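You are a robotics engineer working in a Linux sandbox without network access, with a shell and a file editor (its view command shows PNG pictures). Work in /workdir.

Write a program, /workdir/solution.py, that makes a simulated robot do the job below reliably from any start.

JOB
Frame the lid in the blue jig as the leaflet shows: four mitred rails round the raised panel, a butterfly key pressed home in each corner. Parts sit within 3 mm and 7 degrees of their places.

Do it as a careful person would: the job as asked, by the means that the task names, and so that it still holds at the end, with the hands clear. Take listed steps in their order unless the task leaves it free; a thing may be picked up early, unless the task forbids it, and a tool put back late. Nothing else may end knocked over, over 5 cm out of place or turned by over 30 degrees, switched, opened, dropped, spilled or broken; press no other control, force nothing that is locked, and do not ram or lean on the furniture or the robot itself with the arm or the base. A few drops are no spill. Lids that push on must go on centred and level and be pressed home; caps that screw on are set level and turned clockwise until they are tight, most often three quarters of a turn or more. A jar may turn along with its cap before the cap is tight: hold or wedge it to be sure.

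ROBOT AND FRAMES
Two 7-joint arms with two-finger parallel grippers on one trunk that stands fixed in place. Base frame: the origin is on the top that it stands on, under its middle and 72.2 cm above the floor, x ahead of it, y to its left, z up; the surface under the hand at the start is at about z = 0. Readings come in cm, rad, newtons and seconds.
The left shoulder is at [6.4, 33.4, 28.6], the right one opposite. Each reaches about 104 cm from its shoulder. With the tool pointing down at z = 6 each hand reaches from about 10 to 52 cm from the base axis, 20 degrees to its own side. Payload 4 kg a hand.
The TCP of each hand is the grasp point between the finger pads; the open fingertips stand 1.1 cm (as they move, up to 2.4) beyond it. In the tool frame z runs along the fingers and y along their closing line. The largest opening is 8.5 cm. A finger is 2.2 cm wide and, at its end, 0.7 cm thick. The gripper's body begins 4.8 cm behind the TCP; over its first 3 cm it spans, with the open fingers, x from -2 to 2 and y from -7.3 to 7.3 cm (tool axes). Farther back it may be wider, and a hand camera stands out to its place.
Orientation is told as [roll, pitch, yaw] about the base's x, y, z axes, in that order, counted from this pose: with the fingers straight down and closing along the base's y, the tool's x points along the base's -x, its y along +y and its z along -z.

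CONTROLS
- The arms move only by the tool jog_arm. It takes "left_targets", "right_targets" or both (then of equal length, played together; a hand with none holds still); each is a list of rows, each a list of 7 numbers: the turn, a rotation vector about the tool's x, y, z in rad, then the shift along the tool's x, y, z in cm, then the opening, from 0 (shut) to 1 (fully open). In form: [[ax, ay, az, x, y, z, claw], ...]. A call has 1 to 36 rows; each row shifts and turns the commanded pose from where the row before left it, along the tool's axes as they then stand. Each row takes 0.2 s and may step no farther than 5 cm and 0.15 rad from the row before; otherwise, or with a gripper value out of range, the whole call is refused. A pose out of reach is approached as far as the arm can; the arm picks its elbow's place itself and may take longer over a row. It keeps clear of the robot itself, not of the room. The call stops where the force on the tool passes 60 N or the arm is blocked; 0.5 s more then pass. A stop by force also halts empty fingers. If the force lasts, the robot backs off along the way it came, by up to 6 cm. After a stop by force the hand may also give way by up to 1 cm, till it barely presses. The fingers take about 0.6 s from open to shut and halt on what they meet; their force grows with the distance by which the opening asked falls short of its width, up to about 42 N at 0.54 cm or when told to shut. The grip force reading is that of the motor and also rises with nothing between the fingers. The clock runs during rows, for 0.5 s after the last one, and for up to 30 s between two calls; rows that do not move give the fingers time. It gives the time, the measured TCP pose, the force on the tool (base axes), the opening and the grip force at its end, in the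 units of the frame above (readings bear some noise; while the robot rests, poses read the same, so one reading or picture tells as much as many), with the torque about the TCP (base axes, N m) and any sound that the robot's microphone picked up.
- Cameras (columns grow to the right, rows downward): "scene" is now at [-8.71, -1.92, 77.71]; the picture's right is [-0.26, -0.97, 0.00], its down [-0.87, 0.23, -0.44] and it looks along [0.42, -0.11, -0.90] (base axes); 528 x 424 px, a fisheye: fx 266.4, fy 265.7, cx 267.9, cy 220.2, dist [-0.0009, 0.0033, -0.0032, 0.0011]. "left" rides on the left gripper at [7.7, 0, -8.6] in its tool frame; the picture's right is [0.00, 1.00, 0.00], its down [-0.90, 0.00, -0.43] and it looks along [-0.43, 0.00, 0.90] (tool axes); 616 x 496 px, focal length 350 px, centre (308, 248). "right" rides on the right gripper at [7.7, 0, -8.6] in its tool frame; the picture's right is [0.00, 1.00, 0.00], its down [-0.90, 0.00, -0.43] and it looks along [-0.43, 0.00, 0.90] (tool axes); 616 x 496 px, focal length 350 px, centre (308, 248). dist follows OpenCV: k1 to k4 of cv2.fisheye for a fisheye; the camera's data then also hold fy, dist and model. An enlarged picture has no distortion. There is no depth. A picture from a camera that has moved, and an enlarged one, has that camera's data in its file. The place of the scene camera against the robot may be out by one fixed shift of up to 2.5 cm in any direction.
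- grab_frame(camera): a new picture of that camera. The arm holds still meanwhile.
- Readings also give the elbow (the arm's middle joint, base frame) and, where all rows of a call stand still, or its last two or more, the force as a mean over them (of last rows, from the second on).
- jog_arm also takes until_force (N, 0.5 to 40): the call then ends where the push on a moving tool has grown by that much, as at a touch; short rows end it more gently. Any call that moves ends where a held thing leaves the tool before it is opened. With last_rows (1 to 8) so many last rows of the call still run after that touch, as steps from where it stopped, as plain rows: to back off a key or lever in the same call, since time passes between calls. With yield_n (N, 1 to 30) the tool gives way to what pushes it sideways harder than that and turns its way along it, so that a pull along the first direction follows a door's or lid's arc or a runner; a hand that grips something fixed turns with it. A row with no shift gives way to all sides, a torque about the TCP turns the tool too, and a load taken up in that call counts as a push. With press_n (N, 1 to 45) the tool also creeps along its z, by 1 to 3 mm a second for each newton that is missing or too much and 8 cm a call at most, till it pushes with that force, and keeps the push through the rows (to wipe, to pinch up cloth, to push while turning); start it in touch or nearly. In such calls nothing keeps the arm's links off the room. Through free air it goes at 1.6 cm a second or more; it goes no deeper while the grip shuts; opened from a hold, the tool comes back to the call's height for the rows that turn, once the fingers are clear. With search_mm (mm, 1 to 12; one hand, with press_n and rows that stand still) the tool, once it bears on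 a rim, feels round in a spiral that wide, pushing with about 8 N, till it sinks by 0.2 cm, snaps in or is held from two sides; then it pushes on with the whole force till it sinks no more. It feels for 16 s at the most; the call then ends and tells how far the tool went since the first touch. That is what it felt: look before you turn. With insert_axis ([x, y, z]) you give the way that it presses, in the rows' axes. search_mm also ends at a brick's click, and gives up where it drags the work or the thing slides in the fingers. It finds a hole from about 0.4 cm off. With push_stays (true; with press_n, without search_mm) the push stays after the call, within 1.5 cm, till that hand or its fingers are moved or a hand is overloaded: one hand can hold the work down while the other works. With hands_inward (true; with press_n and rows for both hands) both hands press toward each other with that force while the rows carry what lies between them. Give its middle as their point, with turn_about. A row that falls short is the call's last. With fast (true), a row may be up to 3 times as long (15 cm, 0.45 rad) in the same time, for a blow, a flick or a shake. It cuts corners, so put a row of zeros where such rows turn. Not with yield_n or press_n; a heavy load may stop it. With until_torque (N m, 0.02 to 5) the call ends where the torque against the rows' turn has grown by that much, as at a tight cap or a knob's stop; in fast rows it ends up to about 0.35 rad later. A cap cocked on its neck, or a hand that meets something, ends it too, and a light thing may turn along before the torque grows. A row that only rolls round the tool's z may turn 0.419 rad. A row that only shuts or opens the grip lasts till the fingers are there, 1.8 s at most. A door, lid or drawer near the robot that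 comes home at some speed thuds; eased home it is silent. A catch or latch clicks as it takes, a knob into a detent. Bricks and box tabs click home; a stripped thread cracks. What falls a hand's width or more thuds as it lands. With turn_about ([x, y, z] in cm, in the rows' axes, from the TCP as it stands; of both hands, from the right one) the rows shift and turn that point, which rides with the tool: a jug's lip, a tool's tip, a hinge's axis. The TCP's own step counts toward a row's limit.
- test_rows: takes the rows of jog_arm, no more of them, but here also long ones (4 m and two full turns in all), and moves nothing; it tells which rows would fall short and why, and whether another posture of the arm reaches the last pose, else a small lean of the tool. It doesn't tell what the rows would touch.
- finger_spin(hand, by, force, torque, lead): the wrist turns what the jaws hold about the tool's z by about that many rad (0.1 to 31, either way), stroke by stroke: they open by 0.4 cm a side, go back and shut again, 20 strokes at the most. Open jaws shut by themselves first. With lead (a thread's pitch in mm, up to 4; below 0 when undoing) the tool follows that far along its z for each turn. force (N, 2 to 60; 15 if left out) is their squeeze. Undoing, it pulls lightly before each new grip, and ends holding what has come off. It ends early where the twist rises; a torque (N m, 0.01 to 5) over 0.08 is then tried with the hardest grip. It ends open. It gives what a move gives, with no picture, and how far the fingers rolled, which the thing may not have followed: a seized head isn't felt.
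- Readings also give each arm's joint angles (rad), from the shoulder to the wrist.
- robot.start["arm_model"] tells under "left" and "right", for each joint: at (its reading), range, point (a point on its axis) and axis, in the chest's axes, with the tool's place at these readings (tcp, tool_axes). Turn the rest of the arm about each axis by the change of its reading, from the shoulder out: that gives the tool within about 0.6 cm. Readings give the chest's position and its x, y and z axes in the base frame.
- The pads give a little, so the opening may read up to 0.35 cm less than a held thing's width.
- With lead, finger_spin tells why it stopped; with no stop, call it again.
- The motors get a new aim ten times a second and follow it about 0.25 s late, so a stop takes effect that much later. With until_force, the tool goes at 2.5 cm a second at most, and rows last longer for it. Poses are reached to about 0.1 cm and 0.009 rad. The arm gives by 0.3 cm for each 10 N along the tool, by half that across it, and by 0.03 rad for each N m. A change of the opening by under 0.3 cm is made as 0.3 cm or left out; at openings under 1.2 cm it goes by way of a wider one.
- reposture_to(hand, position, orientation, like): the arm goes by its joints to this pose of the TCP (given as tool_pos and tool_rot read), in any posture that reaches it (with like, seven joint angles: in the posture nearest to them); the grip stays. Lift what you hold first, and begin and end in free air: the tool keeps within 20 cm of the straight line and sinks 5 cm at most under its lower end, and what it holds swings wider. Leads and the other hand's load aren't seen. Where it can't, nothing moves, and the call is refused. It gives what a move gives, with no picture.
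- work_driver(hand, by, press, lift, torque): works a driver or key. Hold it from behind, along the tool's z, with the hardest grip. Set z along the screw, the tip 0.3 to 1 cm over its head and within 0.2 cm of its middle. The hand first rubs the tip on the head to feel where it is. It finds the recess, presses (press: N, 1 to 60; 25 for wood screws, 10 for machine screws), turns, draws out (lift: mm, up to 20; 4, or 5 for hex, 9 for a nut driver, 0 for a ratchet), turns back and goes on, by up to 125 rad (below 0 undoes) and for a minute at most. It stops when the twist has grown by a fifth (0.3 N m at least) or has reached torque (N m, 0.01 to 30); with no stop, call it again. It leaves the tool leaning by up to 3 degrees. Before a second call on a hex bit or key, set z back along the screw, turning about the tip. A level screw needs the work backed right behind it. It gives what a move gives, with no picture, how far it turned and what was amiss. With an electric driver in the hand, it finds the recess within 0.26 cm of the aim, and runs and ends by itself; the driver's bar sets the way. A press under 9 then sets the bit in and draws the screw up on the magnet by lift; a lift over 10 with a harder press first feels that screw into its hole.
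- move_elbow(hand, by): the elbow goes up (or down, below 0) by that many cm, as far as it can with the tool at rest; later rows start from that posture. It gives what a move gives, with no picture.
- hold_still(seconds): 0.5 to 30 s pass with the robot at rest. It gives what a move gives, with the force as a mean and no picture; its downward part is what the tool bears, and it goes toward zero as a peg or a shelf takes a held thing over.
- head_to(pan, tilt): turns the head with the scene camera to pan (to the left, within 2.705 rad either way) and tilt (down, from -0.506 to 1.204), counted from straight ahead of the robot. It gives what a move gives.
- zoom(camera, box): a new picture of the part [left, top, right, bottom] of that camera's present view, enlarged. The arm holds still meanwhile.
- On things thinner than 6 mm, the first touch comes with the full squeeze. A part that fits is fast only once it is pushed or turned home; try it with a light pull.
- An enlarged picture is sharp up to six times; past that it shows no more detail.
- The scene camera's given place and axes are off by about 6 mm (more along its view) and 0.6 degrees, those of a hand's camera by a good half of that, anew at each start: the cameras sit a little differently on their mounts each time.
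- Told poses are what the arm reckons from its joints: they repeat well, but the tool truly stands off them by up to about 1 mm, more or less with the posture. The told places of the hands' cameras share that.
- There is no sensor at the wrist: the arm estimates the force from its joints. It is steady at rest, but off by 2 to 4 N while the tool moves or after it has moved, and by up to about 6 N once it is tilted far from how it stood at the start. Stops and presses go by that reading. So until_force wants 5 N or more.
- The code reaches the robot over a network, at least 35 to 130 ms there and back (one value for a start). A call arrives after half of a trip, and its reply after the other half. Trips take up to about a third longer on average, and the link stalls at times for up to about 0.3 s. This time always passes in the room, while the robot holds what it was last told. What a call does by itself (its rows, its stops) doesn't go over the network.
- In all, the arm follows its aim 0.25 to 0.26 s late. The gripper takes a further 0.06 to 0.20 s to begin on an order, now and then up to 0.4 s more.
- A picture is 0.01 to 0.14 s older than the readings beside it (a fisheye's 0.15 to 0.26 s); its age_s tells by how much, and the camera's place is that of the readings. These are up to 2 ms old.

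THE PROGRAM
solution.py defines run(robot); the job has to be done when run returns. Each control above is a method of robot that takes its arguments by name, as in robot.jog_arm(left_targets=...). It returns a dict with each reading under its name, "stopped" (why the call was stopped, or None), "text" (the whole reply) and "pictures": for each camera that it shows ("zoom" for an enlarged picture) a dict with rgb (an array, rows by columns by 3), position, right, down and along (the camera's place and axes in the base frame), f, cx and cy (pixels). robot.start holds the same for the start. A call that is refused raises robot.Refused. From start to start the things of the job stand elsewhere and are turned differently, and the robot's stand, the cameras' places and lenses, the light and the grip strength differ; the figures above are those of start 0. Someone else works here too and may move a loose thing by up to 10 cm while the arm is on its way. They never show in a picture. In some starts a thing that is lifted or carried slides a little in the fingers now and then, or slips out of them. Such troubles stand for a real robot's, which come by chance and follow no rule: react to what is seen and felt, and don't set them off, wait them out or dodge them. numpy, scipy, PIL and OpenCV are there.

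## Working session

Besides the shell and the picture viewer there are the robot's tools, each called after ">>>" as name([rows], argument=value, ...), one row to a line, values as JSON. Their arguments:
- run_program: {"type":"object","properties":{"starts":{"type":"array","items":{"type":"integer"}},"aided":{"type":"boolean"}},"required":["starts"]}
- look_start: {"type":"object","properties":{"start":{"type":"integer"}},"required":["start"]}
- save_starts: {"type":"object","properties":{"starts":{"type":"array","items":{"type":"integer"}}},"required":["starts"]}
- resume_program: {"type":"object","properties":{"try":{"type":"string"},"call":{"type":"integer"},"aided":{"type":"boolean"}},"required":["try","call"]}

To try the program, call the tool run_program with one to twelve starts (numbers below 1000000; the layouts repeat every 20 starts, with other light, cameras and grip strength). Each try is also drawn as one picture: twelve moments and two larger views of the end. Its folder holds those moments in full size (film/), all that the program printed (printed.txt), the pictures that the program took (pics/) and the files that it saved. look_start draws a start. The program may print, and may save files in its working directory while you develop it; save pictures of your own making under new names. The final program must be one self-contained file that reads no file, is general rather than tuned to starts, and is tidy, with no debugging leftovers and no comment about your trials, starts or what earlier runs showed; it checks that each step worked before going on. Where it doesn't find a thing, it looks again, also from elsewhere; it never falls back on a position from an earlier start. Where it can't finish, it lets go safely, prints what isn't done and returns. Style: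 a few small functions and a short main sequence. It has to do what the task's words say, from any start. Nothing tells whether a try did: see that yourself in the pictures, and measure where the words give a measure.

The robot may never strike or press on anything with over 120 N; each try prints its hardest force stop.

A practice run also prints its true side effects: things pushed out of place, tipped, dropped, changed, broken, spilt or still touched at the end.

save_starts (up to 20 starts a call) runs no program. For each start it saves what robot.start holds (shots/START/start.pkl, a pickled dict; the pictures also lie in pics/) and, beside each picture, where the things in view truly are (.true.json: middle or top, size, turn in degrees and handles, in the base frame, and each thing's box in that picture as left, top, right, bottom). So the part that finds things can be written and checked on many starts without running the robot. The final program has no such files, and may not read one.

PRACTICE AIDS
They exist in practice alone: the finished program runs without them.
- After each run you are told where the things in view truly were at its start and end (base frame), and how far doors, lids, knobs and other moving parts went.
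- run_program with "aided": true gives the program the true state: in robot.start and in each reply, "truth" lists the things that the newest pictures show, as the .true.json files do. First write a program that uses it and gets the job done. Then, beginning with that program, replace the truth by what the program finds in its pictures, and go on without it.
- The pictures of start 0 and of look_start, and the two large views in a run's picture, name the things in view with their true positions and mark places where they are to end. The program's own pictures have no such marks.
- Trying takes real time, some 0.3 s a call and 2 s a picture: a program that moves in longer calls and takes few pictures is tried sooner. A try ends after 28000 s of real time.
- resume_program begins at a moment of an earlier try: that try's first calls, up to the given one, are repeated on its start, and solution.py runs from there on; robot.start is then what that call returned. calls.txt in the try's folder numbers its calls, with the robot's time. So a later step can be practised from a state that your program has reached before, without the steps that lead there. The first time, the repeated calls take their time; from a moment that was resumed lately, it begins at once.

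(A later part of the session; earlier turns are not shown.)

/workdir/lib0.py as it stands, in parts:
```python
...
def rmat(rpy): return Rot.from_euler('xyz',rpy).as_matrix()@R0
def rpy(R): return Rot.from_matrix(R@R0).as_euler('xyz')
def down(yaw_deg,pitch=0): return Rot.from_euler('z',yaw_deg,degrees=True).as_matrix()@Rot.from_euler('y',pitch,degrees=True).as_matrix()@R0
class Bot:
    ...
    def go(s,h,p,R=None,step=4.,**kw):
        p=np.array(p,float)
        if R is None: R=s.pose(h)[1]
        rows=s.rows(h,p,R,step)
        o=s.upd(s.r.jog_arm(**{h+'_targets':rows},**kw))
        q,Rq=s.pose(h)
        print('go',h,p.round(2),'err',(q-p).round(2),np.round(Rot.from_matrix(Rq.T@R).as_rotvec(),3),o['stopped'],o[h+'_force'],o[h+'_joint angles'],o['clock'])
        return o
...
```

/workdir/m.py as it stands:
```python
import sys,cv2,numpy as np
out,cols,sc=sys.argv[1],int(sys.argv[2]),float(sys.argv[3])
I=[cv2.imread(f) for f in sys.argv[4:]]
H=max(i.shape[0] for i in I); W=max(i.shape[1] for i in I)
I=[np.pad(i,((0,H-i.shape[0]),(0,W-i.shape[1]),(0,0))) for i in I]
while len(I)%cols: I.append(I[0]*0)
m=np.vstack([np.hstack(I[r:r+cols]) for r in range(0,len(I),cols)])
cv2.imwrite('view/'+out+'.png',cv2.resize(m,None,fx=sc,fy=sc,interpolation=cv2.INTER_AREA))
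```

View /workdir/view/a.png

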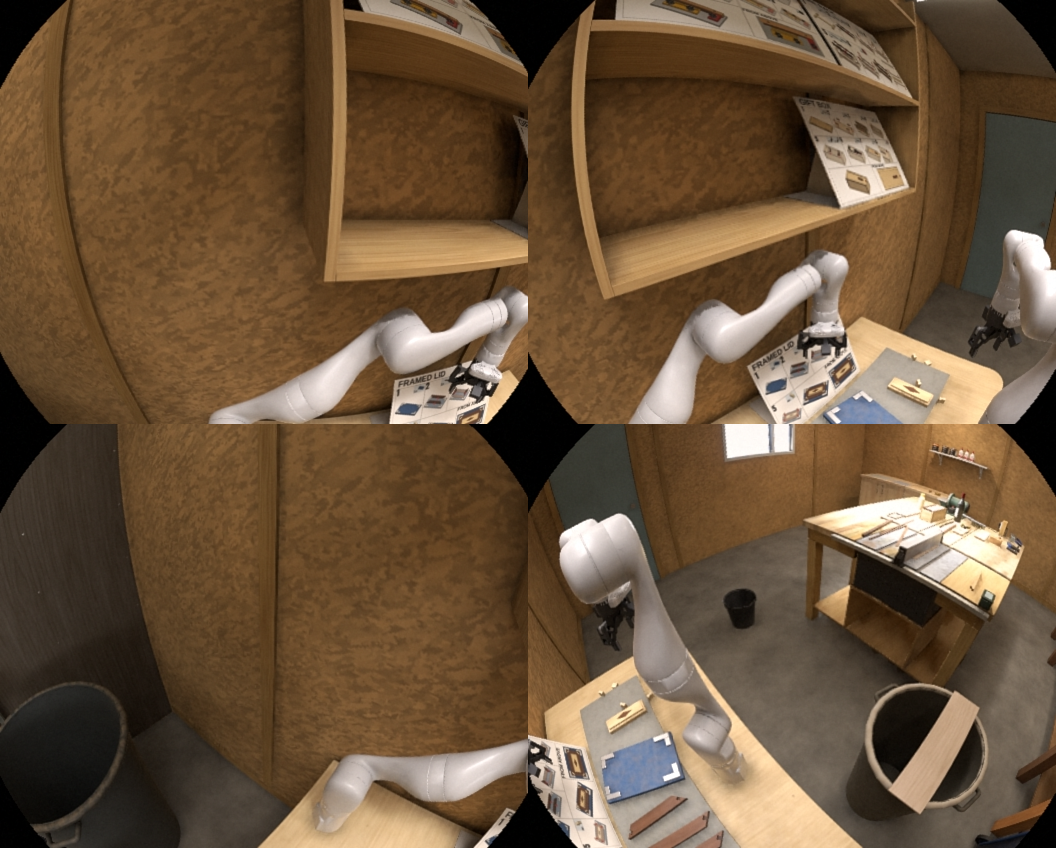

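View /workdir/view/b.png

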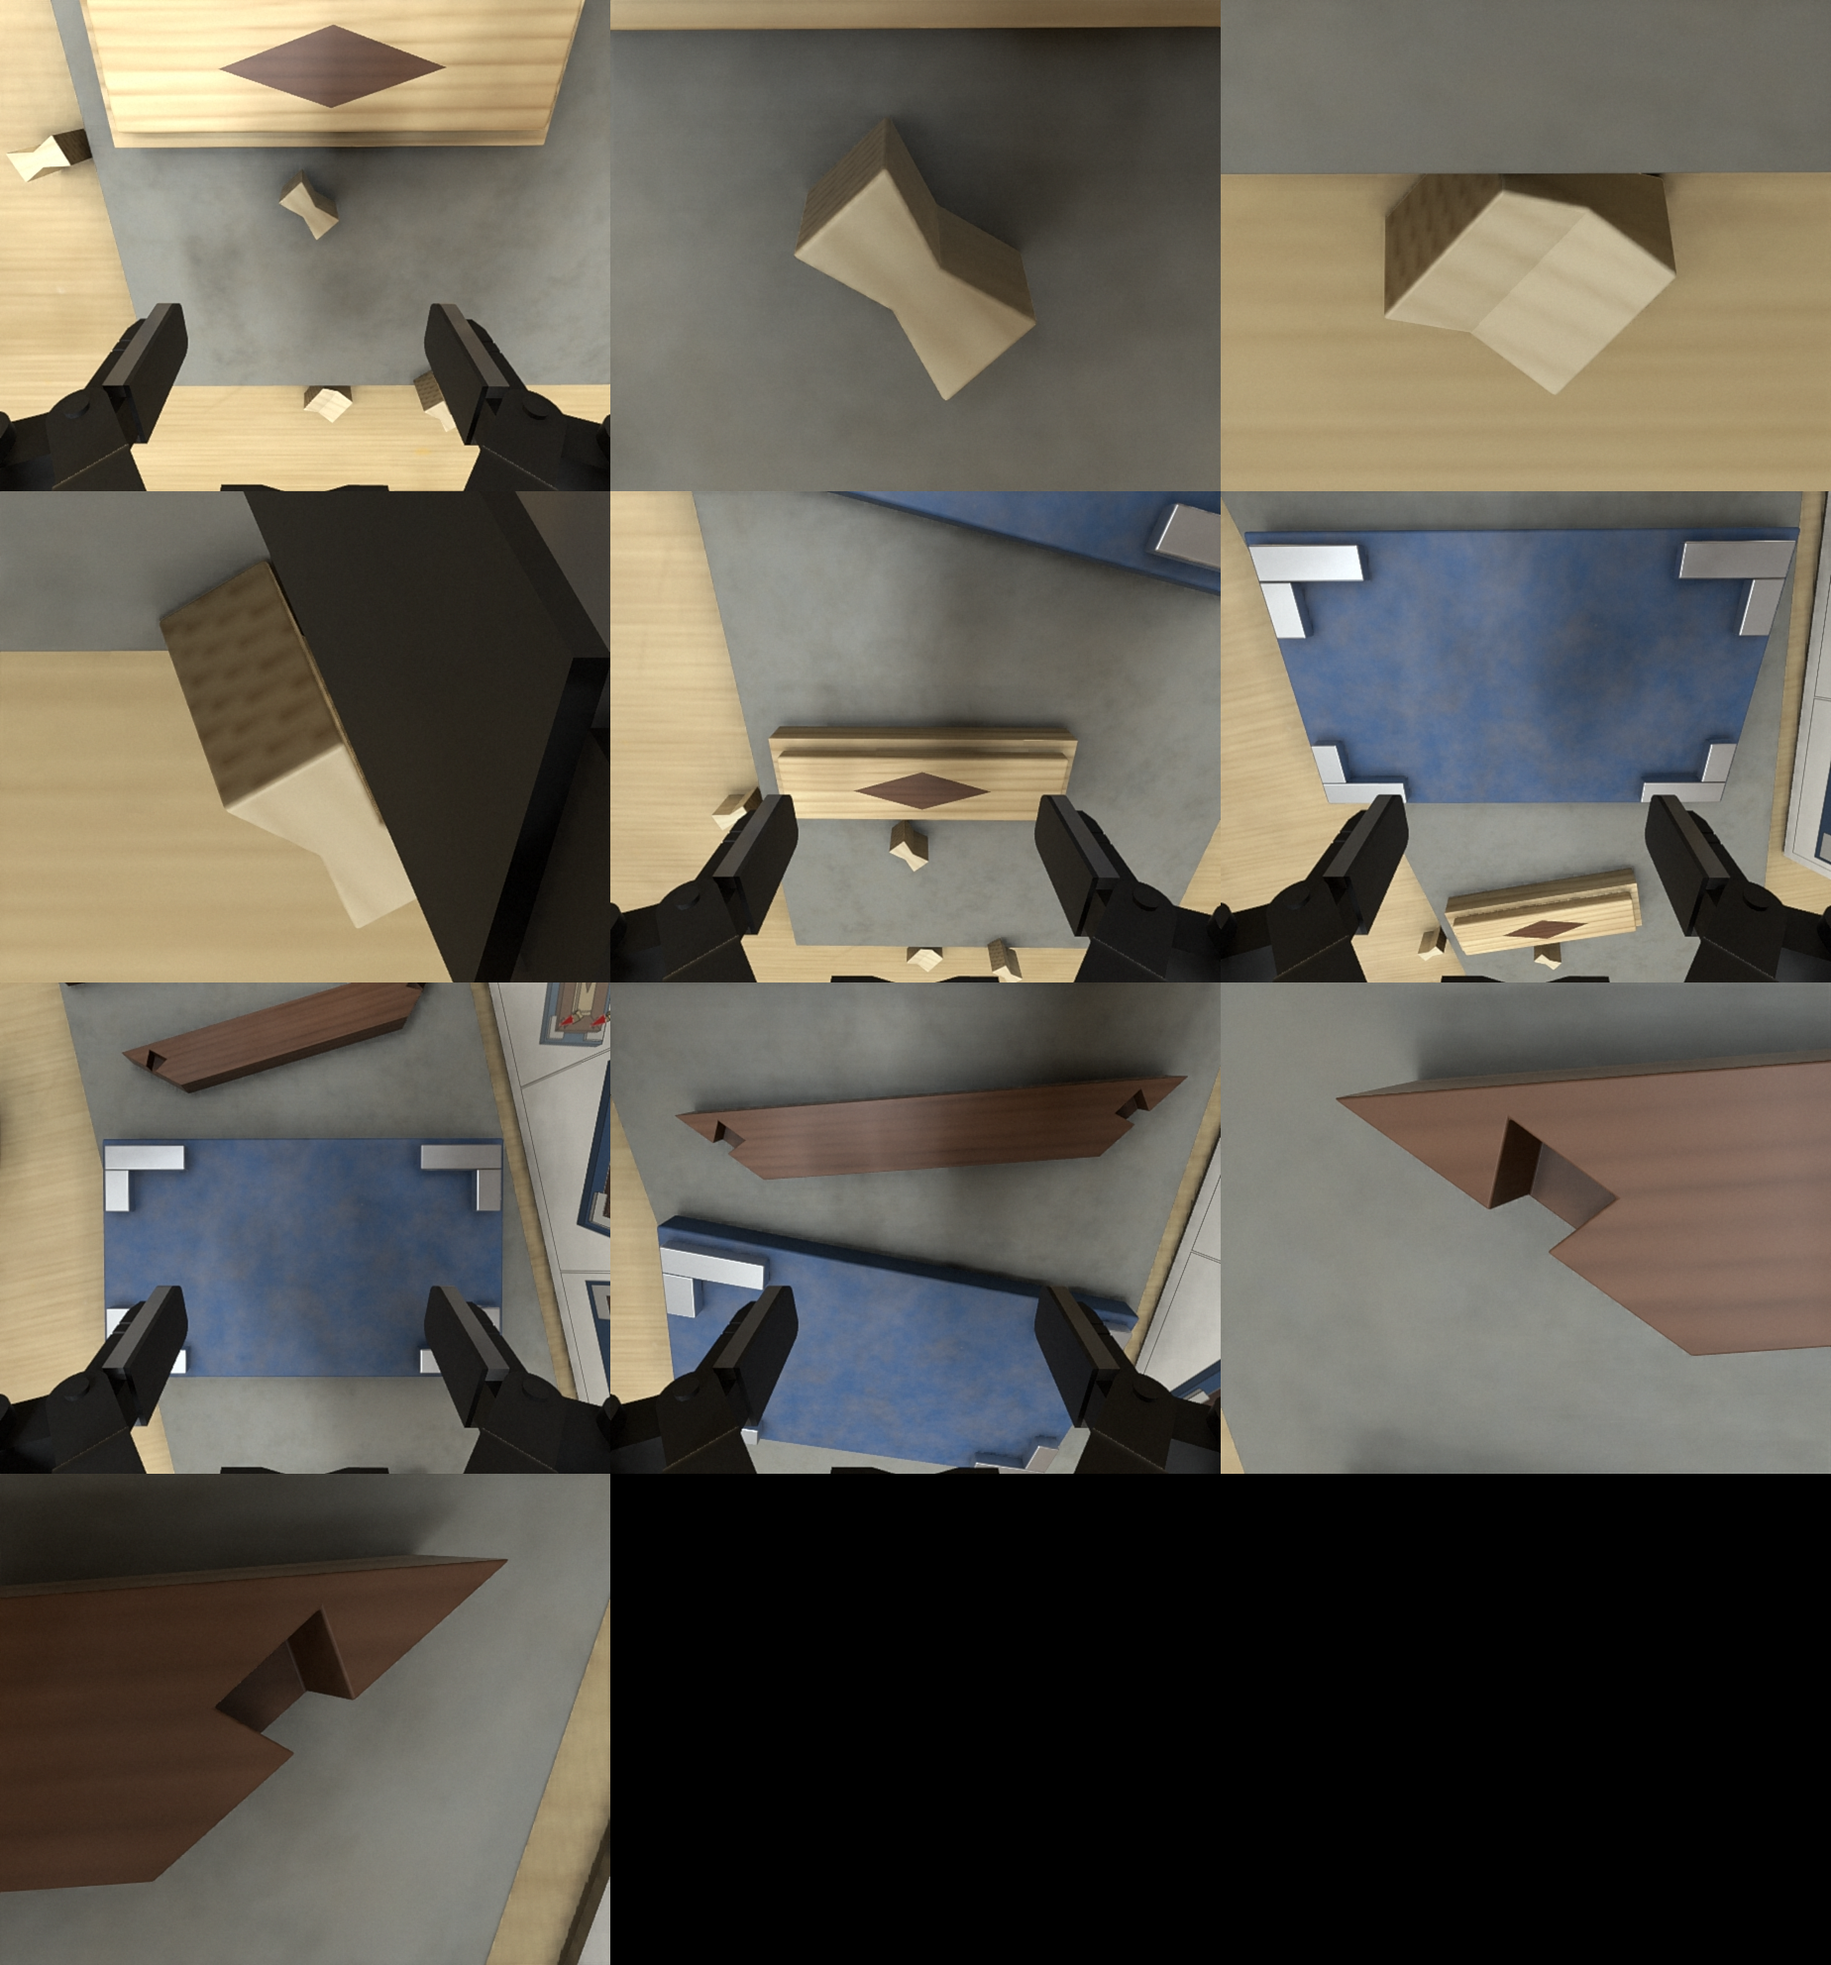

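```bash
cd /workdir; cat > room.py <<'E'
import json,numpy as np,cv2
def load(f):
    d=json.load(open(f+'.json'))
    for k in('position','right','down','along'): d[k]=np.array(d[k])
    return d
def ray(p,u,v):
    x,y=(u-p['cx'])/p['f'],(v-p['cy'])/p['fy']; th=np.hypot(x,y)
    return np.sin(th)/th*(x*p['right']+y*p['down'])+np.cos(th)*p['along']
def uv(P): return np.round([(P[0]+P[1])/2**.5,(P[0]-P[1])/2**.5,P[2]],1)
def hit(p,u,v,n,c):
    r=ray(p,u,v); n=np.array(n); t=(c-p['position']@n)/(r@n); return p['position']+t*r
U=np.array([1,1,0])/2**.5; Z=[0,0,1]
P='runs/004_start0/pics/'
a,b,c,d=[load(P+f'00{i}_scene') for i in(2,4,6,8)]
print([x['position'] for x in (a,b,c,d)])
print('desk back left',uv(hit(c,333,337,Z,0)))
print('desk back right',uv(hit(b,861-528,318,Z,0)),'front right',uv(hit(b,1002-528,378,Z,0)))
print('wall foot',uv(hit(c,172,713-424,Z,-72.2)),uv(hit(c,270,792-424,Z,-72.2)))
for W in (50,53,56):
    s=hit(a,345,219,U,W); print('shelf back top',uv(s),uv(hit(a,305,228,U,W)),uv(hit(b,805-528,191,U,W)))
    print('  front',uv(hit(a,337,270,Z,s[2])),uv(hit(a,325,281,Z,s[2]-2)),uv(hit(b,612-528,289,Z,s[2])),uv(hit(b,915-528,188,Z,s[2])))
E
python3 room.py
```

```text
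[array([-7.44,  8.81, 86.31]), array([-3.710e+00,  1.000e-02,  8.631e+01]), array([-15.19,  11.35,  82.69]), array([-15.25, -10.18,  80.54])]
desk back left [ 48.1 -32.5   0. ]
desk back right [50.  97.5  0. ] front right [-28.   95.9   0. ]
wall foot [  46.3 -160.6  -72.2] [ 49.3 -62.2 -72.2]
shelf back top [50.   3.  71.5] [50.  -5.  69.6] [50.  53.7 71.6]
  front [28.8 -3.6 71.5] [29.7 -4.8 69.5] [27.3 -2.4 71.5] [29.  88.4 71.5]
shelf back top [53.   3.9 70.6] [53.  -4.6 68.6] [53.  56.9 70.7]
  front [30.5 -3.1 70.6] [31.2 -4.4 68.6] [29.1 -2.4 70.6] [30.9 93.9 70.6]
shelf back top [56.   4.7 69.7] [56.  -4.2 67.6] [56.  60.1 69.9]
  front [32.2 -2.7 69.7] [32.7 -4.  67.7] [30.9 -2.4 69.7] [32.9 99.5 69.7]
```

```bash
cd /workdir; cat > meas.py <<'E'
from room import load
import numpy as np
def bp(p,u,v,z):
    r=p['along']+(u-p['cx'])/p['f']*p['right']+(v-p['cy'])/p['f']*p['down']
    return (p['position']+r*(z-p['position'][2])/r[2])[:2]
P='runs/004_start0/pics/'
p=load(P+'026_zoom')
pts=[(1349,1109),(1504,1220),(1523,1128),(1634,1210),(1564,1264),(1708,1368),(1847,1071)]
Q=np.array([bp(p,u-1232,v-992,3.0) for u,v in pts])
m=Q[5]-Q[0]; L=np.linalg.norm(m); m/=L; n=np.array([-m[1],m[0]])
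print('mitre',L,np.round(np.c_[(Q-Q[0])@m,(Q-Q[0])@n],3))
p=load(P+'014_zoom')
pts=[(802,257),(894,168),(948,269),(1045,326),(954,404),(902,313)]
Q=np.array([bp(p,u-616,v,3.6) for u,v in pts])
print([round(np.linalg.norm(Q[a]-Q[b]),3) for a,b in[(0,1),(3,4),(2,5),(1,3),(0,4)]],Q.mean(0))
E
python3 meas.py | tail -9
```

```text
  front [32.2 -2.7 69.7] [32.7 -4.  67.7] [30.9 -2.4 69.7] [32.9 99.5 69.7]
mitre 5.022275569718275 [[0.000e+00 0.000e+00]
 [2.068e+00 9.000e-03]
 [1.718e+00 1.194e+00]
 [3.249e+00 1.201e+00]
 [2.912e+00 1.000e-03]
 [5.022e+00 0.000e+00]
 [4.371e+00 4.380e+00]]
[np.float64(1.362), np.float64(1.337), np.float64(0.695), np.float64(2.375), np.float64(2.355)] [ 54.2420948  -49.05860513]
```

```bash
cd /workdir; cat >> lib0.py <<'E'
def fk(model,q,chest=(0,0,28.58)):
    R=np.eye(3); t=np.array(chest,float); pts=[];ax=[]
    for p,a,d in zip(np.array(model['point']),np.array(model['axis']),np.array(q)-model['at']):
        pts.append(R@p+t); ax.append(R@a)
        Q=Rot.from_rotvec(a/np.linalg.norm(a)*d).as_matrix()
        t=t+R@(p-Q@p); R=R@Q
    return R@model['tcp']+t, R@np.array(model['tool_axes']).T, np.array(pts), np.array(ax)
E
cat > park.py <<'E'
from lib0 import *
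np.set_printoptions(precision=1,suppress=True,linewidth=200)
def uv(P): return np.array([(P[0]+P[1])/2**.5,(P[0]-P[1])/2**.5,P[2]])
W=[[1.35,.75,-1.0,1.35,.62,1.38,1.9],[1.8,.5,-1.2,1.75,.5,1.2,1.7],[1.8,0,-.3,2.45,0,.7,1.6],[2.3,-.05,0,2.45,0,.74,1.6],[2.9,.15,0,2.2,0,.8,1.6]]
for s in (1,2):
    st=pickle.load(open(f'shots/{s}/start.pkl','rb')); m=st['arm_model']['left']
    q=np.array(st['left_joint angles']); print(q)
    for w in W:
        for f in (.5,1):
            qq=q+(np.array(w)-q)*f
            p,R,pts,ax=fk(m,qq)
            print(' tcp',p,'u',uv(p)[:1],'z',R[:,2],'x',R[:,0],'elbow',pts[3],uv(pts[3]),'wrist',pts[5])
        q=np.array(w)
for s in range(20):
    st=pickle.load(open(f'shots/{s}/start.pkl','rb')); print(s,np.round(st['left_joint angles'],2).tolist(),uv(st['left_elbow']),np.round(st['right_joint angles'],2).tolist())
E
python3 park.py
```

```text
[ 0.6  0.7 -0.1  0.8  0.1  1.6  2.5]
 tcp [ 24.3 -18.6  23.6] u [4.] z [-0.   0.1 -1. ] x [-0.9  0.5  0.1] elbow [22.6 10.  59.6] [23.   8.9 59.6] wrist [ 25.4 -20.9  54.4]
 tcp [ -8.8 -15.8  22.9] u [-17.4] z [ 0.  0. -1.] x [-0.5  0.9  0. ] elbow [13.   5.6 59.7] [13.1  5.2 59.7] wrist [ -8.9 -16.2  53.8]
 tcp [-22.5  -2.6  24.6] u [-17.8] z [-0. -0. -1.] x [-0.2  1.   0. ] elbow [ 6.8  8.8 63. ] [11.1 -1.5 63. ] wrist [-21.6  -2.5  55.6]
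 tcp [-28.5  13.6  24.9] u [-10.5] z [-0. -0. -1.] x [ 0.1  1.  -0. ] elbow [ 2.5 13.7 65.8] [11.4 -7.9 65.8] wrist [-27.3  13.8  55.8]
 tcp [-14.9  13.5  18.4] u [-1.] z [ 0.1  0.  -1. ] x [-0.4  0.9 -0. ] elbow [ 4.4 23.1 69.5] [ 19.5 -13.2  69.5] wrist [-17.4  12.9  49.3]
 tcp [-4.  16.3 15.5] u [8.7] z [ 0.  0. -1.] x [-0.8  0.5  0. ] elbow [ 6.6 33.1 70.7] [ 28.  -18.7  70.7] wrist [-4.1 16.1 46.4]
 tcp [-5.4 17.5 16. ] u [8.5] z [ 0.  0. -1.] x [-0.8  0.6 -0. ] elbow [ 7.  33.8 70.6] [ 28.8 -18.9  70.6] wrist [-5.6 17.4 46.9]
 tcp [-6.9 18.8 16.5] u [8.4] z [-0. -0. -1.] x [-0.7  0.7 -0. ] elbow [ 7.8 34.2 70.6] [ 29.7 -18.7  70.6] wrist [-6.8 18.8 47.4]
 tcp [-14.5  20.8  17. ] u [4.5] z [ 0.  0. -1.] x [-0.5  0.9  0. ] elbow [ 4.5 31.5 70.6] [ 25.4 -19.1  70.6] wrist [-14.5  20.8  48. ]
 tcp [-21.6  26.3  17.1] u [3.4] z [ 0.  0. -1.] x [-0.2  1.   0. ] elbow [ 0.  31.  70.2] [ 21.9 -21.9  70.2] wrist [-21.8  26.3  48.1]
[ 1.   0.4  0.2  1.5 -0.1  1.2  2.4]
 tcp [ 16.  -12.7  21.4] u [2.3] z [ 0.   0.1 -1. ] x [-0.8  0.6  0. ] elbow [15.6 12.3 64. ] [19.7  2.3 64. ] wrist [ 14.8 -16.8  52. ]
 tcp [ -8.9 -15.8  22.9] u [-17.5] z [ 0.  0. -1.] x [-0.5  0.9  0. ] elbow [13.   5.6 59.7] [13.1  5.2 59.7] wrist [ -8.9 -16.2  53.8]
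 tcp [-22.5  -2.6  24.6] u [-17.8] z [-0. -0. -1.] x [-0.2  1.   0. ] elbow [ 6.8  8.8 63. ] [11.  -1.5 63. ] wrist [-21.6  -2.5  55.6]
 tcp [-28.5  13.6  24.9] u [-10.5] z [-0. -0. -1.] x [ 0.1  1.  -0. ] elbow [ 2.4 13.6 65.8] [11.4 -7.9 65.8] wrist [-27.4  13.8  55.8]
 tcp [-14.9  13.5  18.4] u [-1.] z [ 0.1  0.  -1. ] x [-0.4  0.9 -0. ] elbow [ 4.4 23.1 69.5] [ 19.5 -13.2  69.5] wrist [-17.4  12.9  49.3]
 tcp [-4.  16.3 15.5] u [8.7] z [ 0.  0. -1.] x [-0.8  0.5  0. ] elbow [ 6.6 33.1 70.7] [ 28.  -18.7  70.7] wrist [-4.1 16.1 46.4]
 tcp [-5.4 17.5 16. ] u [8.5] z [ 0.  0. -1.] x [-0.8  0.6 -0. ] elbow [ 7.  33.8 70.6] [ 28.8 -18.9  70.6] wrist [-5.6 17.4 46.9]
 tcp [-6.9 18.8 16.5] u [8.4] z [-0. -0. -1.] x [-0.7  0.7 -0. ] elbow [ 7.8 34.2 70.6] [ 29.7 -18.7  70.6] wrist [-6.8 18.8 47.4]
 tcp [-14.5  20.9  17. ] u [4.5] z [ 0.  0. -1.] x [-0.5  0.9  0. ] elbow [ 4.5 31.5 70.6] [ 25.4 -19.1  70.6] wrist [-14.6  20.8  48. ]
 tcp [-21.6  26.3  17.1] u [3.4] z [ 0.  0. -1.] x [-0.2  1.   0. ] elbow [ 0.  31.  70.2] [ 21.9 -21.9  70.2] wrist [-21.9  26.3  48.1]
0 [0.73, 0.88, -0.01, 0.64, 0.01, 1.62, 2.41] [30.1 13.2 55.4] [-0.28, 0.13, 0.39, 1.54, -0.05, 1.48, -2.48]
1 [0.59, 0.75, -0.11, 0.83, 0.07, 1.57, 2.47] [33.7  8.8 59.5] [0.2, 0.4, 0.8, 1.62, -0.3, 1.25, -2.48]
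2 [0.98, 0.4, 0.24, 1.51, -0.1, 1.24, 2.42] [24.9 -2.5 67.2] [-0.48, 0.42, 0.27, 1.49, -0.12, 1.25, -2.37]
3 [0.61, 0.73, -0.0, 0.72, 0.0, 1.7, 2.53] [33.   8.3 60. ] [-0.49, 0.41, 0.26, 1.45, -0.11, 1.3, -2.39]
4 [0.61, 0.73, 0.0, 0.66, -0.0, 1.76, 2.54] [33.1  8.4 60. ] [-0.35, 0.03, 0.21, 1.99, -0.01, 1.12, -2.58]
5 [0.59, 0.75, -0.12, 0.76, 0.08, 1.64, 2.47] [33.7  8.9 59.4] [0.57, 0.25, 1.15, 1.61, -0.23, 1.43, -2.54]
6 [0.68, 0.83, -0.01, 0.57, 0.01, 1.74, 2.45] [31.3 11.8 56.9] [0.46, 0.18, 0.99, 1.75, -0.16, 1.29, -2.58]
7 [1.07, 0.48, 0.3, 1.37, -0.14, 1.32, 2.37] [22.6 -0.3 65.9] [0.04, 0.35, 0.7, 1.62, -0.24, 1.26, -2.44]
8 [0.19, 0.64, -1.11, 1.48, 0.58, 1.37, 1.82] [42.4  0.9 62.6] [0.61, 0.36, 1.35, 1.51, -0.35, 1.54, -2.41]
9 [0.64, 0.76, 0.0, 0.81, -0.0, 1.57, 2.5] [32.2  9.5 59.1] [-0.08, 0.35, 0.71, 1.35, -0.23, 1.52, -2.37]
10 [0.41, 0.59, -0.47, 1.34, 0.27, 1.27, 2.25] [36.7  2.3 63.7] [0.12, 0.16, 0.65, 1.61, -0.1, 1.41, -2.6]
11 [0.59, 0.71, -0.01, 0.75, 0.01, 1.68, 2.54] [33.4  7.6 60.6] [-0.02, 0.13, 0.5, 1.56, -0.06, 1.47, -2.62]
12 [0.3, 0.64, -1.02, 1.37, 0.54, 1.43, 1.84] [39.7  2.3 62.7] [-0.36, 0.45, 0.36, 1.46, -0.16, 1.26, -2.4]
13 [0.8, 0.68, -0.03, 1.11, 0.02, 1.35, 2.32] [27.8  7.3 61.4] [0.08, 0.25, 0.72, 1.68, -0.17, 1.28, -2.46]
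14 [0.68, 0.83, -0.0, 0.6, 0.0, 1.72, 2.45] [31.2 11.7 57.1] [-0.04, 0.44, 0.64, 1.53, -0.27, 1.26, -2.43]
15 [0.98, 0.46, 0.18, 1.42, -0.09, 1.26, 2.35] [24.4 -0.5 66.2] [0.01, 0.11, 0.61, 1.65, -0.07, 1.4, -2.54]
16 [0.22, 0.73, -1.2, 1.42, 0.68, 1.45, 1.73] [43.1  3.7 60.4] [-0.04, 0.1, 0.59, 1.68, -0.06, 1.38, -2.51]
17 [0.16, 0.65, -1.14, 1.49, 0.59, 1.39, 1.81] [43.   0.6 62.4] [0.47, 0.34, 1.1, 1.74, -0.31, 1.26, -2.44]
18 [0.66, 0.88, -0.18, 0.41, 0.14, 1.86, 2.41] [32.1 13.  55.4] [-0.17, 0.28, 0.54, 1.42, -0.14, 1.48, -2.44]
19 [0.36, 0.64, -0.97, 1.32, 0.52, 1.44, 1.85] [38.5  3.  62.7] [-0.38, 0.4, 0.43, 1.38, -0.17, 1.4, -2.33]
```

```bash
cd /workdir; cat lib0.py > solution.py; cat >> solution.py <<'E'
W=[[.9,.75,0,.85,0,1.54,2.2],[1.4,.72,1.0,1.3,-.6,1.42,2.2],[1.8,.45,1.2,1.8,-.42,1.17,2.4],[1.75,-.1,.4,2.45,0,.79,2.8],[2.2,-.1,0,2.45,0,.79,2.9],[2.8,.15,0,2.2,0,.8,2.9]]
def run(robot):
    b=Bot(robot); m=robot.start['arm_model']['left']
    b.go('right',[38,-45,25],down(130,-50) if 0 else down(60,0))
    b.go('right',[38,-45,25],down(130,-45))
    robot.grab_frame(camera='right')
    for w in W:
        p,R,_,_=fk(m,w)
        try:
            o=robot.reposture_to(hand='left',position=p.tolist(),orientation=rpy(R).tolist(),like=w)
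            print(p.round(1),o['left_tool_pos'],o['left_joint angles'],o['left_elbow'],o['clock'],o['stopped'],[k for k in o if 'lean' in k or 'press' in k])
        except robot.Refused as e: print('refused',e)
        robot.grab_frame(camera='right')
    print(o['text'])
E
```

```text
(no output)
```

>>> run_program(starts=[1])

```text
start 1: the program ran to its end; ended at 20 s after 15 calls; force stops 0; side effects: none; picture: runs/005_start1/film.png
truly, at the start (base frame, cm): blue framing jig middle [33.6, -31.5, 2.7], turned -45.0 degrees; long mitred rail middle [19.2, -16.8, 2.1], turned 45.0 degrees; short mitred rail middle [4.8, -10.9, 2.1], turned 45.0 degrees; long mitred rail middle [14.1, -11.7, 2.1], turned 45.0 degrees; short mitred rail middle [20.9, 3.5, 2.1], turned -143.0 degrees; raised pine panel middle [47.4, -48.1, 2.6], turned 45.0 degrees; maple butterfly key middle [44.6, -65.5, 0.7], turned -32.0 degrees; maple butterfly key middle [45.1, -61.0, 2.4], turned 121.0 degrees; maple butterfly key middle [59.4, -44.7, 2.4], turned 86.0 degrees; maple butterfly key middle [59.3, -51.7, 2.4], turned -157.0 degrees; framed lid leaflet middle [55.1, -9.9, 13.3], turned -45.0 degrees; lid parts board middle [35.7, -29.4, 0.6], turned -45.0 degrees
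truly, at the end (base frame, cm): blue framing jig middle [33.6, -31.5, 2.7], turned -45.0 degrees; long mitred rail middle [19.2, -16.8, 2.1], turned 45.0 degrees; short mitred rail middle [4.8, -10.9, 2.1], turned 45.0 degrees; long mitred rail middle [14.1, -11.7, 2.1], turned 45.0 degrees; short mitred rail middle [20.9, 3.5, 2.1], turned -143.0 degrees; raised pine panel middle [47.4, -48.1, 2.6], turned 45.0 degrees; maple butterfly key middle [44.6, -65.5, 0.7], turned -32.0 degrees; maple butterfly key middle [45.1, -61.0, 2.4], turned 121.0 degrees; maple butterfly key middle [59.4, -44.7, 2.4], turned 86.0 degrees; maple butterfly key middle [59.3, -51.7, 2.4], turned -157.0 degrees; lid parts board middle [35.7, -29.4, 0.6], turned -45.0 degrees; framed lid leaflet middle [55.1, -9.9, 13.3], turned -45.0 degrees
go right [ 38. -45.  25.] err [-0.02  0.01  0.03] [ 0.  0. -0.] None [-0.3, 0.4, 0.5] [0.168, 0.154, 0.613, 1.911, -0.099, 1.107, -1.609] 2.2
go right [ 38. -45.  25.] err [ 0.    0.   -0.09] [0.003 0.001 0.   ] None [-0.4, 0.1, -0.3] [-0.405, 0.684, 0.274, 1.381, -0.314, 1.88, -0.155] 5.1
[ 43.3 -14.2  27.5] [43.25, -14.24, 27.44] [0.881, 0.757, -0.052, 0.84, 0.037, 1.55, 2.178] [24.79, 11.1, 59.21] 7.0 None []
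[39.6 -8.6 24.1] [39.64, -8.56, 24.15] [1.361, 0.689, 0.909, 1.299, -0.543, 1.395, 2.161] [12.4, 6.6, 60.72] 10.4 None []
[29.8  1.  23.8] [29.85, 1.03, 23.77] [1.745, 0.408, 1.096, 1.798, -0.363, 1.145, 2.335] [3.88, 15.89, 67.01] 12.7 None []
[ 9.4 14.7 17.3] [9.37, 14.76, 17.27] [1.71, -0.099, 0.365, 2.452, -0.007, 0.787, 2.812] [7.1, 36.81, 70.49] 15.6 None []
[-4.8 18.4 17.4] [-4.84, 18.35, 17.43] [2.091, -0.099, -0.103, 2.447, -0.01, 0.791, 2.918] [8.58, 36.4, 70.4] 17.7 None []
[-20.8  23.6  17.1] [-20.83, 23.65, 17.14] [2.704, 0.157, -0.113, 2.194, 0.028, 0.805, 2.866] [0.3, 29.7, 70.18] 20.1 None []
clock: 20.1
left_tool_pos: [-20.83, 23.65, 17.14]
left_tool_rot: [0.005, 0.01, -2.559]
left_force: [1.7, 1.0, 1.2]
left_ft_torque: [-0.01, -0.01, 0.11]
left_gripper_width: 8.53
left_grasp_force: 0.1
left_joint angles: [2.704, 0.157, -0.113, 2.194, 0.028, 0.805, 2.866]
left_elbow: [0.3, 29.7, 70.18]
right_tool_pos: [38.01, -45.03, 24.99]
right_tool_rot: [0.005, -0.784, 2.264]
right_force: [-0.4, -0.3, -0.9]
right_ft_torque: [0.08, 0.25, 0.22]
right_gripper_width: 8.53
right_grasp_force: 0.1
right_joint angles: [-0.405, 0.684, 0.274, 1.377, -0.314, 1.881, -0.159]
right_elbow: [30.3, -44.01, 61.1]
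chest position: [0.0, 0.0, 28.59]
chest axes: [[1.0, 0.0, 0.0], [0.0, 1.0, 0.0], [0.0, 0.0, 1.0]]
head pan, tilt: [0.016, 1.168]
```

```bash
cd /workdir; P=runs/005_start1/pics; python3 m.py a 3 .7 $P/003_right.png $P/007_right.png $P/009_right.png $P/011_right.png $P/013_right.png $P/015_right.png
```

```text
[ WARN:0@0.010] global loadsave.cpp:275 findDecoder imread_('runs/005_start1/pics/003_right.png'): can't open/read file: check file path/integrity
[ WARN:0@0.010] global loadsave.cpp:275 findDecoder imread_('runs/005_start1/pics/007_right.png'): can't open/read file: check file path/integrity
[ WARN:0@0.031] global loadsave.cpp:275 findDecoder imread_('runs/005_start1/pics/013_right.png'): can't open/read file: check file path/integrity
[ WARN:0@0.031] global loadsave.cpp:275 findDecoder imread_('runs/005_start1/pics/015_right.png'): can't open/read file: check file path/integrity
Traceback (most recent call last):
  File "/workdir/m.py", line 4, in <module>
    H=max(i.shape[0] for i in I); W=max(i.shape[1] for i in I)
  File "/workdir/m.py", line 4, in <genexpr>
    H=max(i.shape[0] for i in I); W=max(i.shape[1] for i in I)
          ^^^^^^^
AttributeError: 'NoneType' object has no attribute 'shape'
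```

View /workdir/view/a.png

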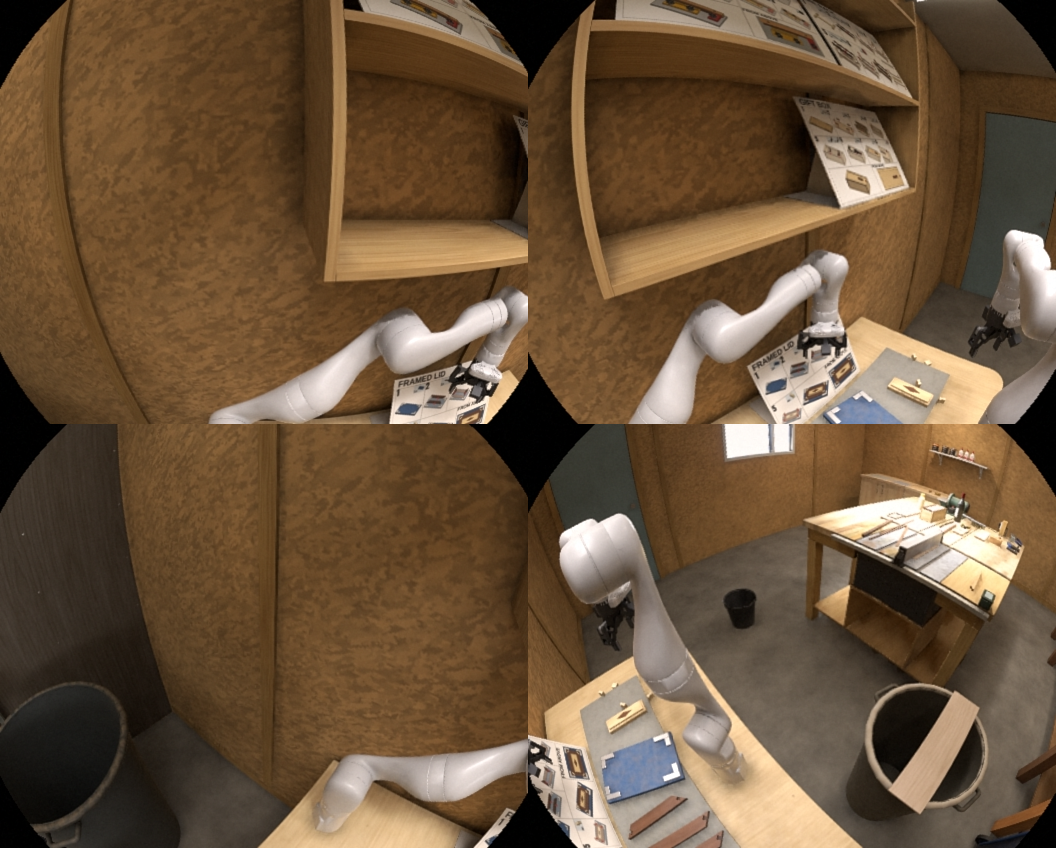

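```bash
cd /workdir; ls runs/005_start1/pics/*.png; python3 m.py a 3 .6 $(ls runs/005_start1/pics/*right.png | tail -6)
```

```text
runs/005_start1/pics/000_left.png
runs/005_start1/pics/000_right.png
runs/005_start1/pics/000_scene.png
runs/005_start1/pics/004_right.png
runs/005_start1/pics/006_right.png
runs/005_start1/pics/009_right.png
runs/005_start1/pics/011_right.png
runs/005_start1/pics/014_right.png
runs/005_start1/pics/016_right.png
runs/005_start1/pics/018_right.png
```

View /workdir/view/a.png

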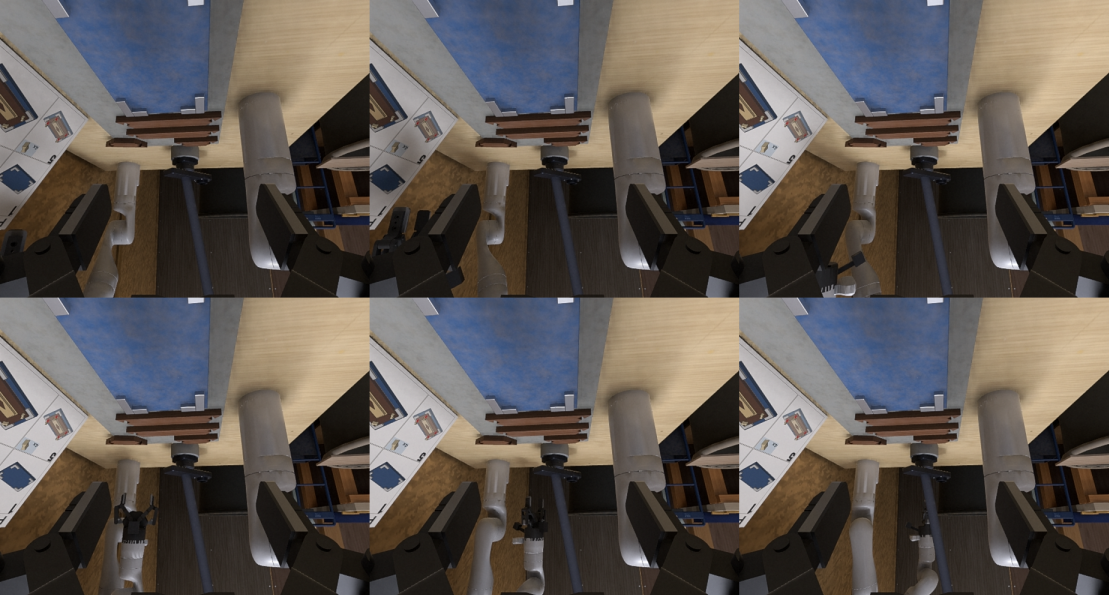

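```bash
cd /workdir; cat > mount.py <<'E'
from lib0 import *
np.set_printoptions(precision=3,suppress=True,linewidth=200)
for s in range(12):
    st=pickle.load(open(f'shots/{s}/start.pkl','rb')); p=st['pictures']['right']
    R=rmat(st['right_tool_rot']); t=np.array(st['right_tool_pos'])
    g=p['rgb'].max(2)
    row=g[312]; d=np.nonzero(row<60)[0]
    print(s,R.T@(p['position']-t),R.T@p['right'],R.T@p['along'],st['right_gripper_width'])
ims=[pickle.load(open(f'shots/{s}/start.pkl','rb'))['pictures']['right']['rgb'][280:400,100:520] for s in range(12)]
cv2.imwrite('view/a.png',np.vstack([np.hstack(ims[i*3:i*3+3]) for i in range(4)])[...,::-1])
E
python3 mount.py
```

```text
0 [ 7.68 -0.07 -8.71] [-0.002  1.    -0.   ] [-0.431 -0.     0.902] 8.53
1 [ 7.61  -0.068 -8.72 ] [-0.     1.    -0.001] [-0.43   0.     0.903] 8.53
2 [ 7.77   0.004 -8.72 ] [-0.  1. -0.] [-0.431  0.     0.902] 8.52
3 [ 7.753  0.037 -8.696] [-0.  1. -0.] [-0.428  0.     0.904] 8.52
4 [ 7.69 -0.08 -8.71] [ 0.     1.    -0.001] [-0.43   0.001  0.903] 8.52
5 [ 7.743 -0.04  -8.716] [0. 1. 0.] [-0.43  -0.     0.903] 8.51
6 [ 7.6    0.085 -8.72 ] [0.003 1.    0.001] [-0.429  0.001  0.903] 8.51
7 [ 7.689 -0.067 -8.702] [0.001 1.    0.   ] [-0.431  0.     0.902] 8.51
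8 [ 7.781 -0.017 -8.698] [0.001 1.    0.002] [-0.431 -0.001  0.902] 8.51
9 [ 7.533 -0.008 -8.725] [0. 1. 0.] [-0.43  -0.     0.903] 8.53
10 [ 7.6   0.01 -8.75] [-0.     1.    -0.002] [-0.431  0.002  0.902] 8.52
11 [ 7.75  -0.006 -8.69 ] [-0.001  1.    -0.001] [-0.431  0.     0.902] 8.53
```

View /workdir/view/a.png

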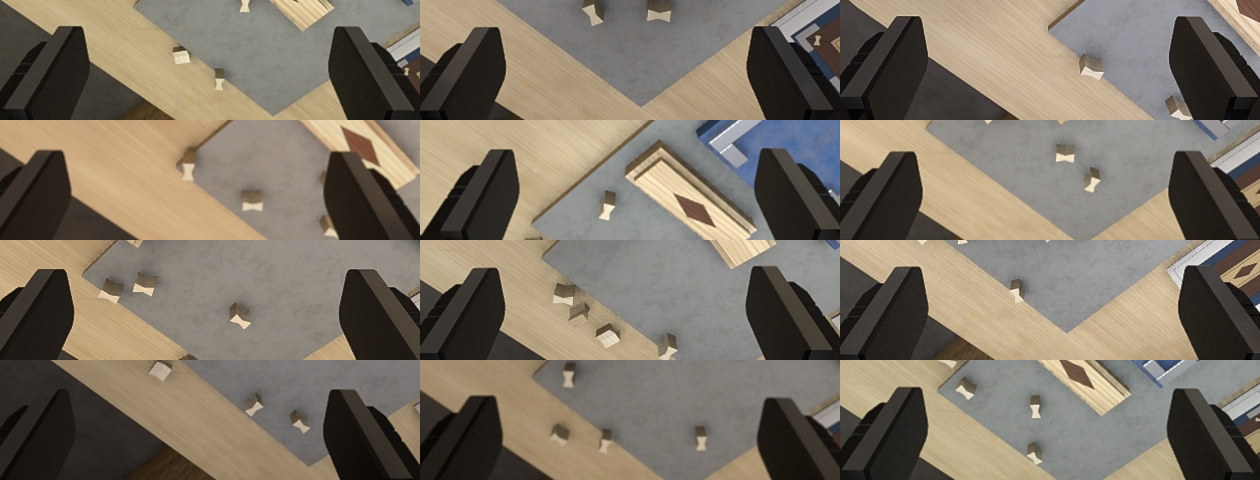

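```bash
cd /workdir; cat > lib1.py <<'E'
import numpy as np, cv2, pickle, time
from scipy.spatial.transform import Rotation as Rot
np.set_printoptions(precision=3,suppress=True,linewidth=200)
R0=np.diag([-1.,1,-1])
def pose(R=np.eye(3),p=(0,0,0)):
    T=np.eye(4); T[:3,:3]=R; T[:3,3]=p; return T
def turn(*v): return Rot.from_rotvec(v).as_matrix()
def tool_of(o,h='right'): return pose(Rot.from_euler('xyz',o[h+'_tool_rot']).as_matrix()@R0,o[h+'_tool_pos'])
def facing(az,pitch=0): return turn(0,0,np.radians(az))@turn(0,-np.radians(pitch),0)@np.diag([1.,-1,-1])
def fk(model,q,chest=(0,0,28.58)):
    R=np.eye(3); t=np.array(chest,float); pts=[];ax=[]
    for p,a,d in zip(np.array(model['point']),np.array(model['axis']),np.array(q)-model['at']):
        pts.append(R@p+t); ax.append(R@a)
        Q=Rot.from_rotvec(a/np.linalg.norm(a)*d).as_matrix()
        t=t+R@(p-Q@p); R=R@Q
    return R@model['tcp']+t, R@np.array(model['tool_axes']).T, np.array(pts), np.array(ax)
W=[[.9,.75,0,.85,0,1.54,2.2],[1.4,.72,1.0,1.3,-.6,1.42,2.2],[1.8,.45,1.2,1.8,-.42,1.17,2.4],[1.75,-.1,.4,2.45,0,.79,2.8],[2.2,-.1,0,2.45,0,.79,2.9],[2.8,.15,0,2.2,0,.8,2.9]]
def park(robot):
    m=robot.start['arm_model']['left']
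    for w in W:
        p,R,_,_=fk(m,w)
        o=robot.reposture_to(hand='left',position=p.tolist(),orientation=Rot.from_matrix(R@R0).as_euler('xyz').tolist(),like=w)
        bad=[k for k in o if 'lean' in k or 'press' in k]
        if o['stopped'] or bad: print('PARK',w,o['stopped'],bad)
    return o
def split(R):
    z=R[:,2]; ax=np.cross([0,0,-1],z); s=np.linalg.norm(ax)
    sw=ax/max(s,1e-9)*np.arctan2(s,-z[2]); x=turn(*sw).T@R[:,0]
    return sw,np.arctan2(x[1],x[0])
wrap=lambda a:(a+np.pi)%(2*np.pi)-np.pi
class Bot:
    def __init__(s,robot):
        s.r=robot; s.o=dict(robot.start); s.claw=1.; s.cmd=tool_of(s.o); s.pics=[]
    @property
    def tool(s): return tool_of(s.o)
    def jog(s,path,**kw):
        rows=[];T=s.cmd
        for U in path:
            D=np.linalg.inv(T)@U; rows.append([*Rot.from_matrix(D[:3,:3]).as_rotvec().tolist(),*D[:3,3].tolist(),s.claw]); T=U
        for i in range(0,len(rows),36):
            o=s.r.jog_arm(right_targets=rows[i:i+36],**kw); s.o=o
            if o['stopped']: break
        s.cmd=s.tool if o['stopped'] else T
        return o
    def go(s,T,step=4.,say=True,**kw):
        A=s.cmd; s0,a0=split(A[:3,:3]); s1,a1=split(T[:3,:3])
        hd=lambda X:np.arctan2(*((X[:3,3]-31*X[:3,2])[:2]-[6,-33])[::-1])
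        a0=hd(A)+wrap(a0-hd(A)); a1=hd(T)+wrap(a1-hd(T))
        n=int(np.ceil(max(1e-3,np.linalg.norm(T[:3,3]-A[:3,3])/step,np.hypot(a1-a0,np.linalg.norm(s1-s0))/.13)))
        path=[pose(turn(*(s0+(s1-s0)*f))@facing(np.degrees(a0+(a1-a0)*f)),A[:3,3]+(T[:3,3]-A[:3,3])*f) for f in np.arange(1,n+1)/n]
        o=s.jog(path,**kw)
        if say: s.say(T)
        return o
    def say(s,T):
        o=s.o
        print('at',T[:3,3].round(1),'err',s.tool[:3,3]-T[:3,3],Rot.from_matrix(s.tool[:3,:3]@T[:3,:3].T).as_rotvec(),o['stopped'] or '',o['right_force'],np.round(o['right_joint angles'],2).tolist(),o['clock'])
    def grip(s,c,n=1):
        s.claw=c; o=s.jog([s.cmd]*n); print('grip',c,o['right_gripper_width'],o['right_grasp_force'],o['clock']); return o
    def shot(s,tag,P=None,k=1):
        if P is None: p=s.r.grab_frame(camera='right')['pictures']['right']
        else:
            c=np.linalg.inv(s.tool@MOUNT)@[*P,1]; u,v=308+349.5*c[0]/c[2],248+349.5*c[1]/c[2]
            w,h=308/k,248/k; u=np.clip(u,w,616-w); v=np.clip(v,h,496-h)
            p=s.r.zoom(camera='right',box=[int(u-w),int(v-h),int(u+w),int(v+h)])['pictures']['zoom']
        p=dict(p,tag=tag,tool=s.tool,width=s.o['right_gripper_width'],q=s.o['right_joint angles']); s.pics.append(p); return p
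    def save(s,name='data.pkl'): pickle.dump(dict(pics=s.pics,truth=s.r.start.get('truth'),model=s.r.start['arm_model']),open(name,'wb'))
MOUNT=pose(np.array([[0,1,0],[-.9026,0,-.4305],[-.4305,0,.9026]]).T,[7.7,0,-8.7])
def view(P,az,pitch,dist,row=200):
    R=facing(az,pitch); d=np.array([0,(row-248)/349.5,1]); d/=np.linalg.norm(d)
    return pose(R,np.array(P)-R@(MOUNT[:3,3]+MOUNT[:3,:3]@d*dist))
E
cat lib1.py > solution.py; cat >> solution.py <<'E'
def run(robot):
    tr=robot.start['truth']
    b=Bot(robot); park(robot)
    for p,pitch in (([56,-48,28],25),([40,-27,28],15),([19,-8,28],10)):
        b.go(pose(facing(-45,pitch),p)); b.shot('survey')
    J=[t for t in tr if 'jig' in t['name']][0]; c=np.array(J['centre'])
    for az,pitch,d in ((-110,25,32),(-20,0,30),(70,25,32),(130,10,32)):
        b.go(view(c,az,pitch,d)); b.shot('jig')
    a=np.radians(J['yaw']); Rj=turn(0,0,a)
    for sx,sy,az in ((1,1,90),(1,-1,0),(-1,-1,-90),(-1,1,30)):
        P=c+Rj@[sx*12,sy*6,1.3]
        b.go(view(P,az,10,20)); b.shot('corner'); b.shot('cornerz',P,2.5)
    T=pose(facing(0),c+[0,0,6]); b.go(T)
    for i in range(3):
        b.o=robot.hold_still(seconds=1); b.say(T)
    for d in ([.03,0,0],[.03,0,0],[0,.03,0],[0,.03,0],[-.1,0,0],[0,0,-.05],[0,0,-.05]):
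        T=pose(T[:3,:3],T[:3,3]+d); b.go(T)
    for cl in (1,.7,.55,.42,.28,0):
        b.grip(cl); b.shot('finger')
        o=b.go(pose(T[:3,:3],T[:3,3]-[0,0,6]),step=.4,until_force=6); print(b.tool[2,3],b.o['right_gripper_width'])
        if cl==0: print(o['text'])
        b.go(T)
    b.save()
E
```

```text
(no output)
```

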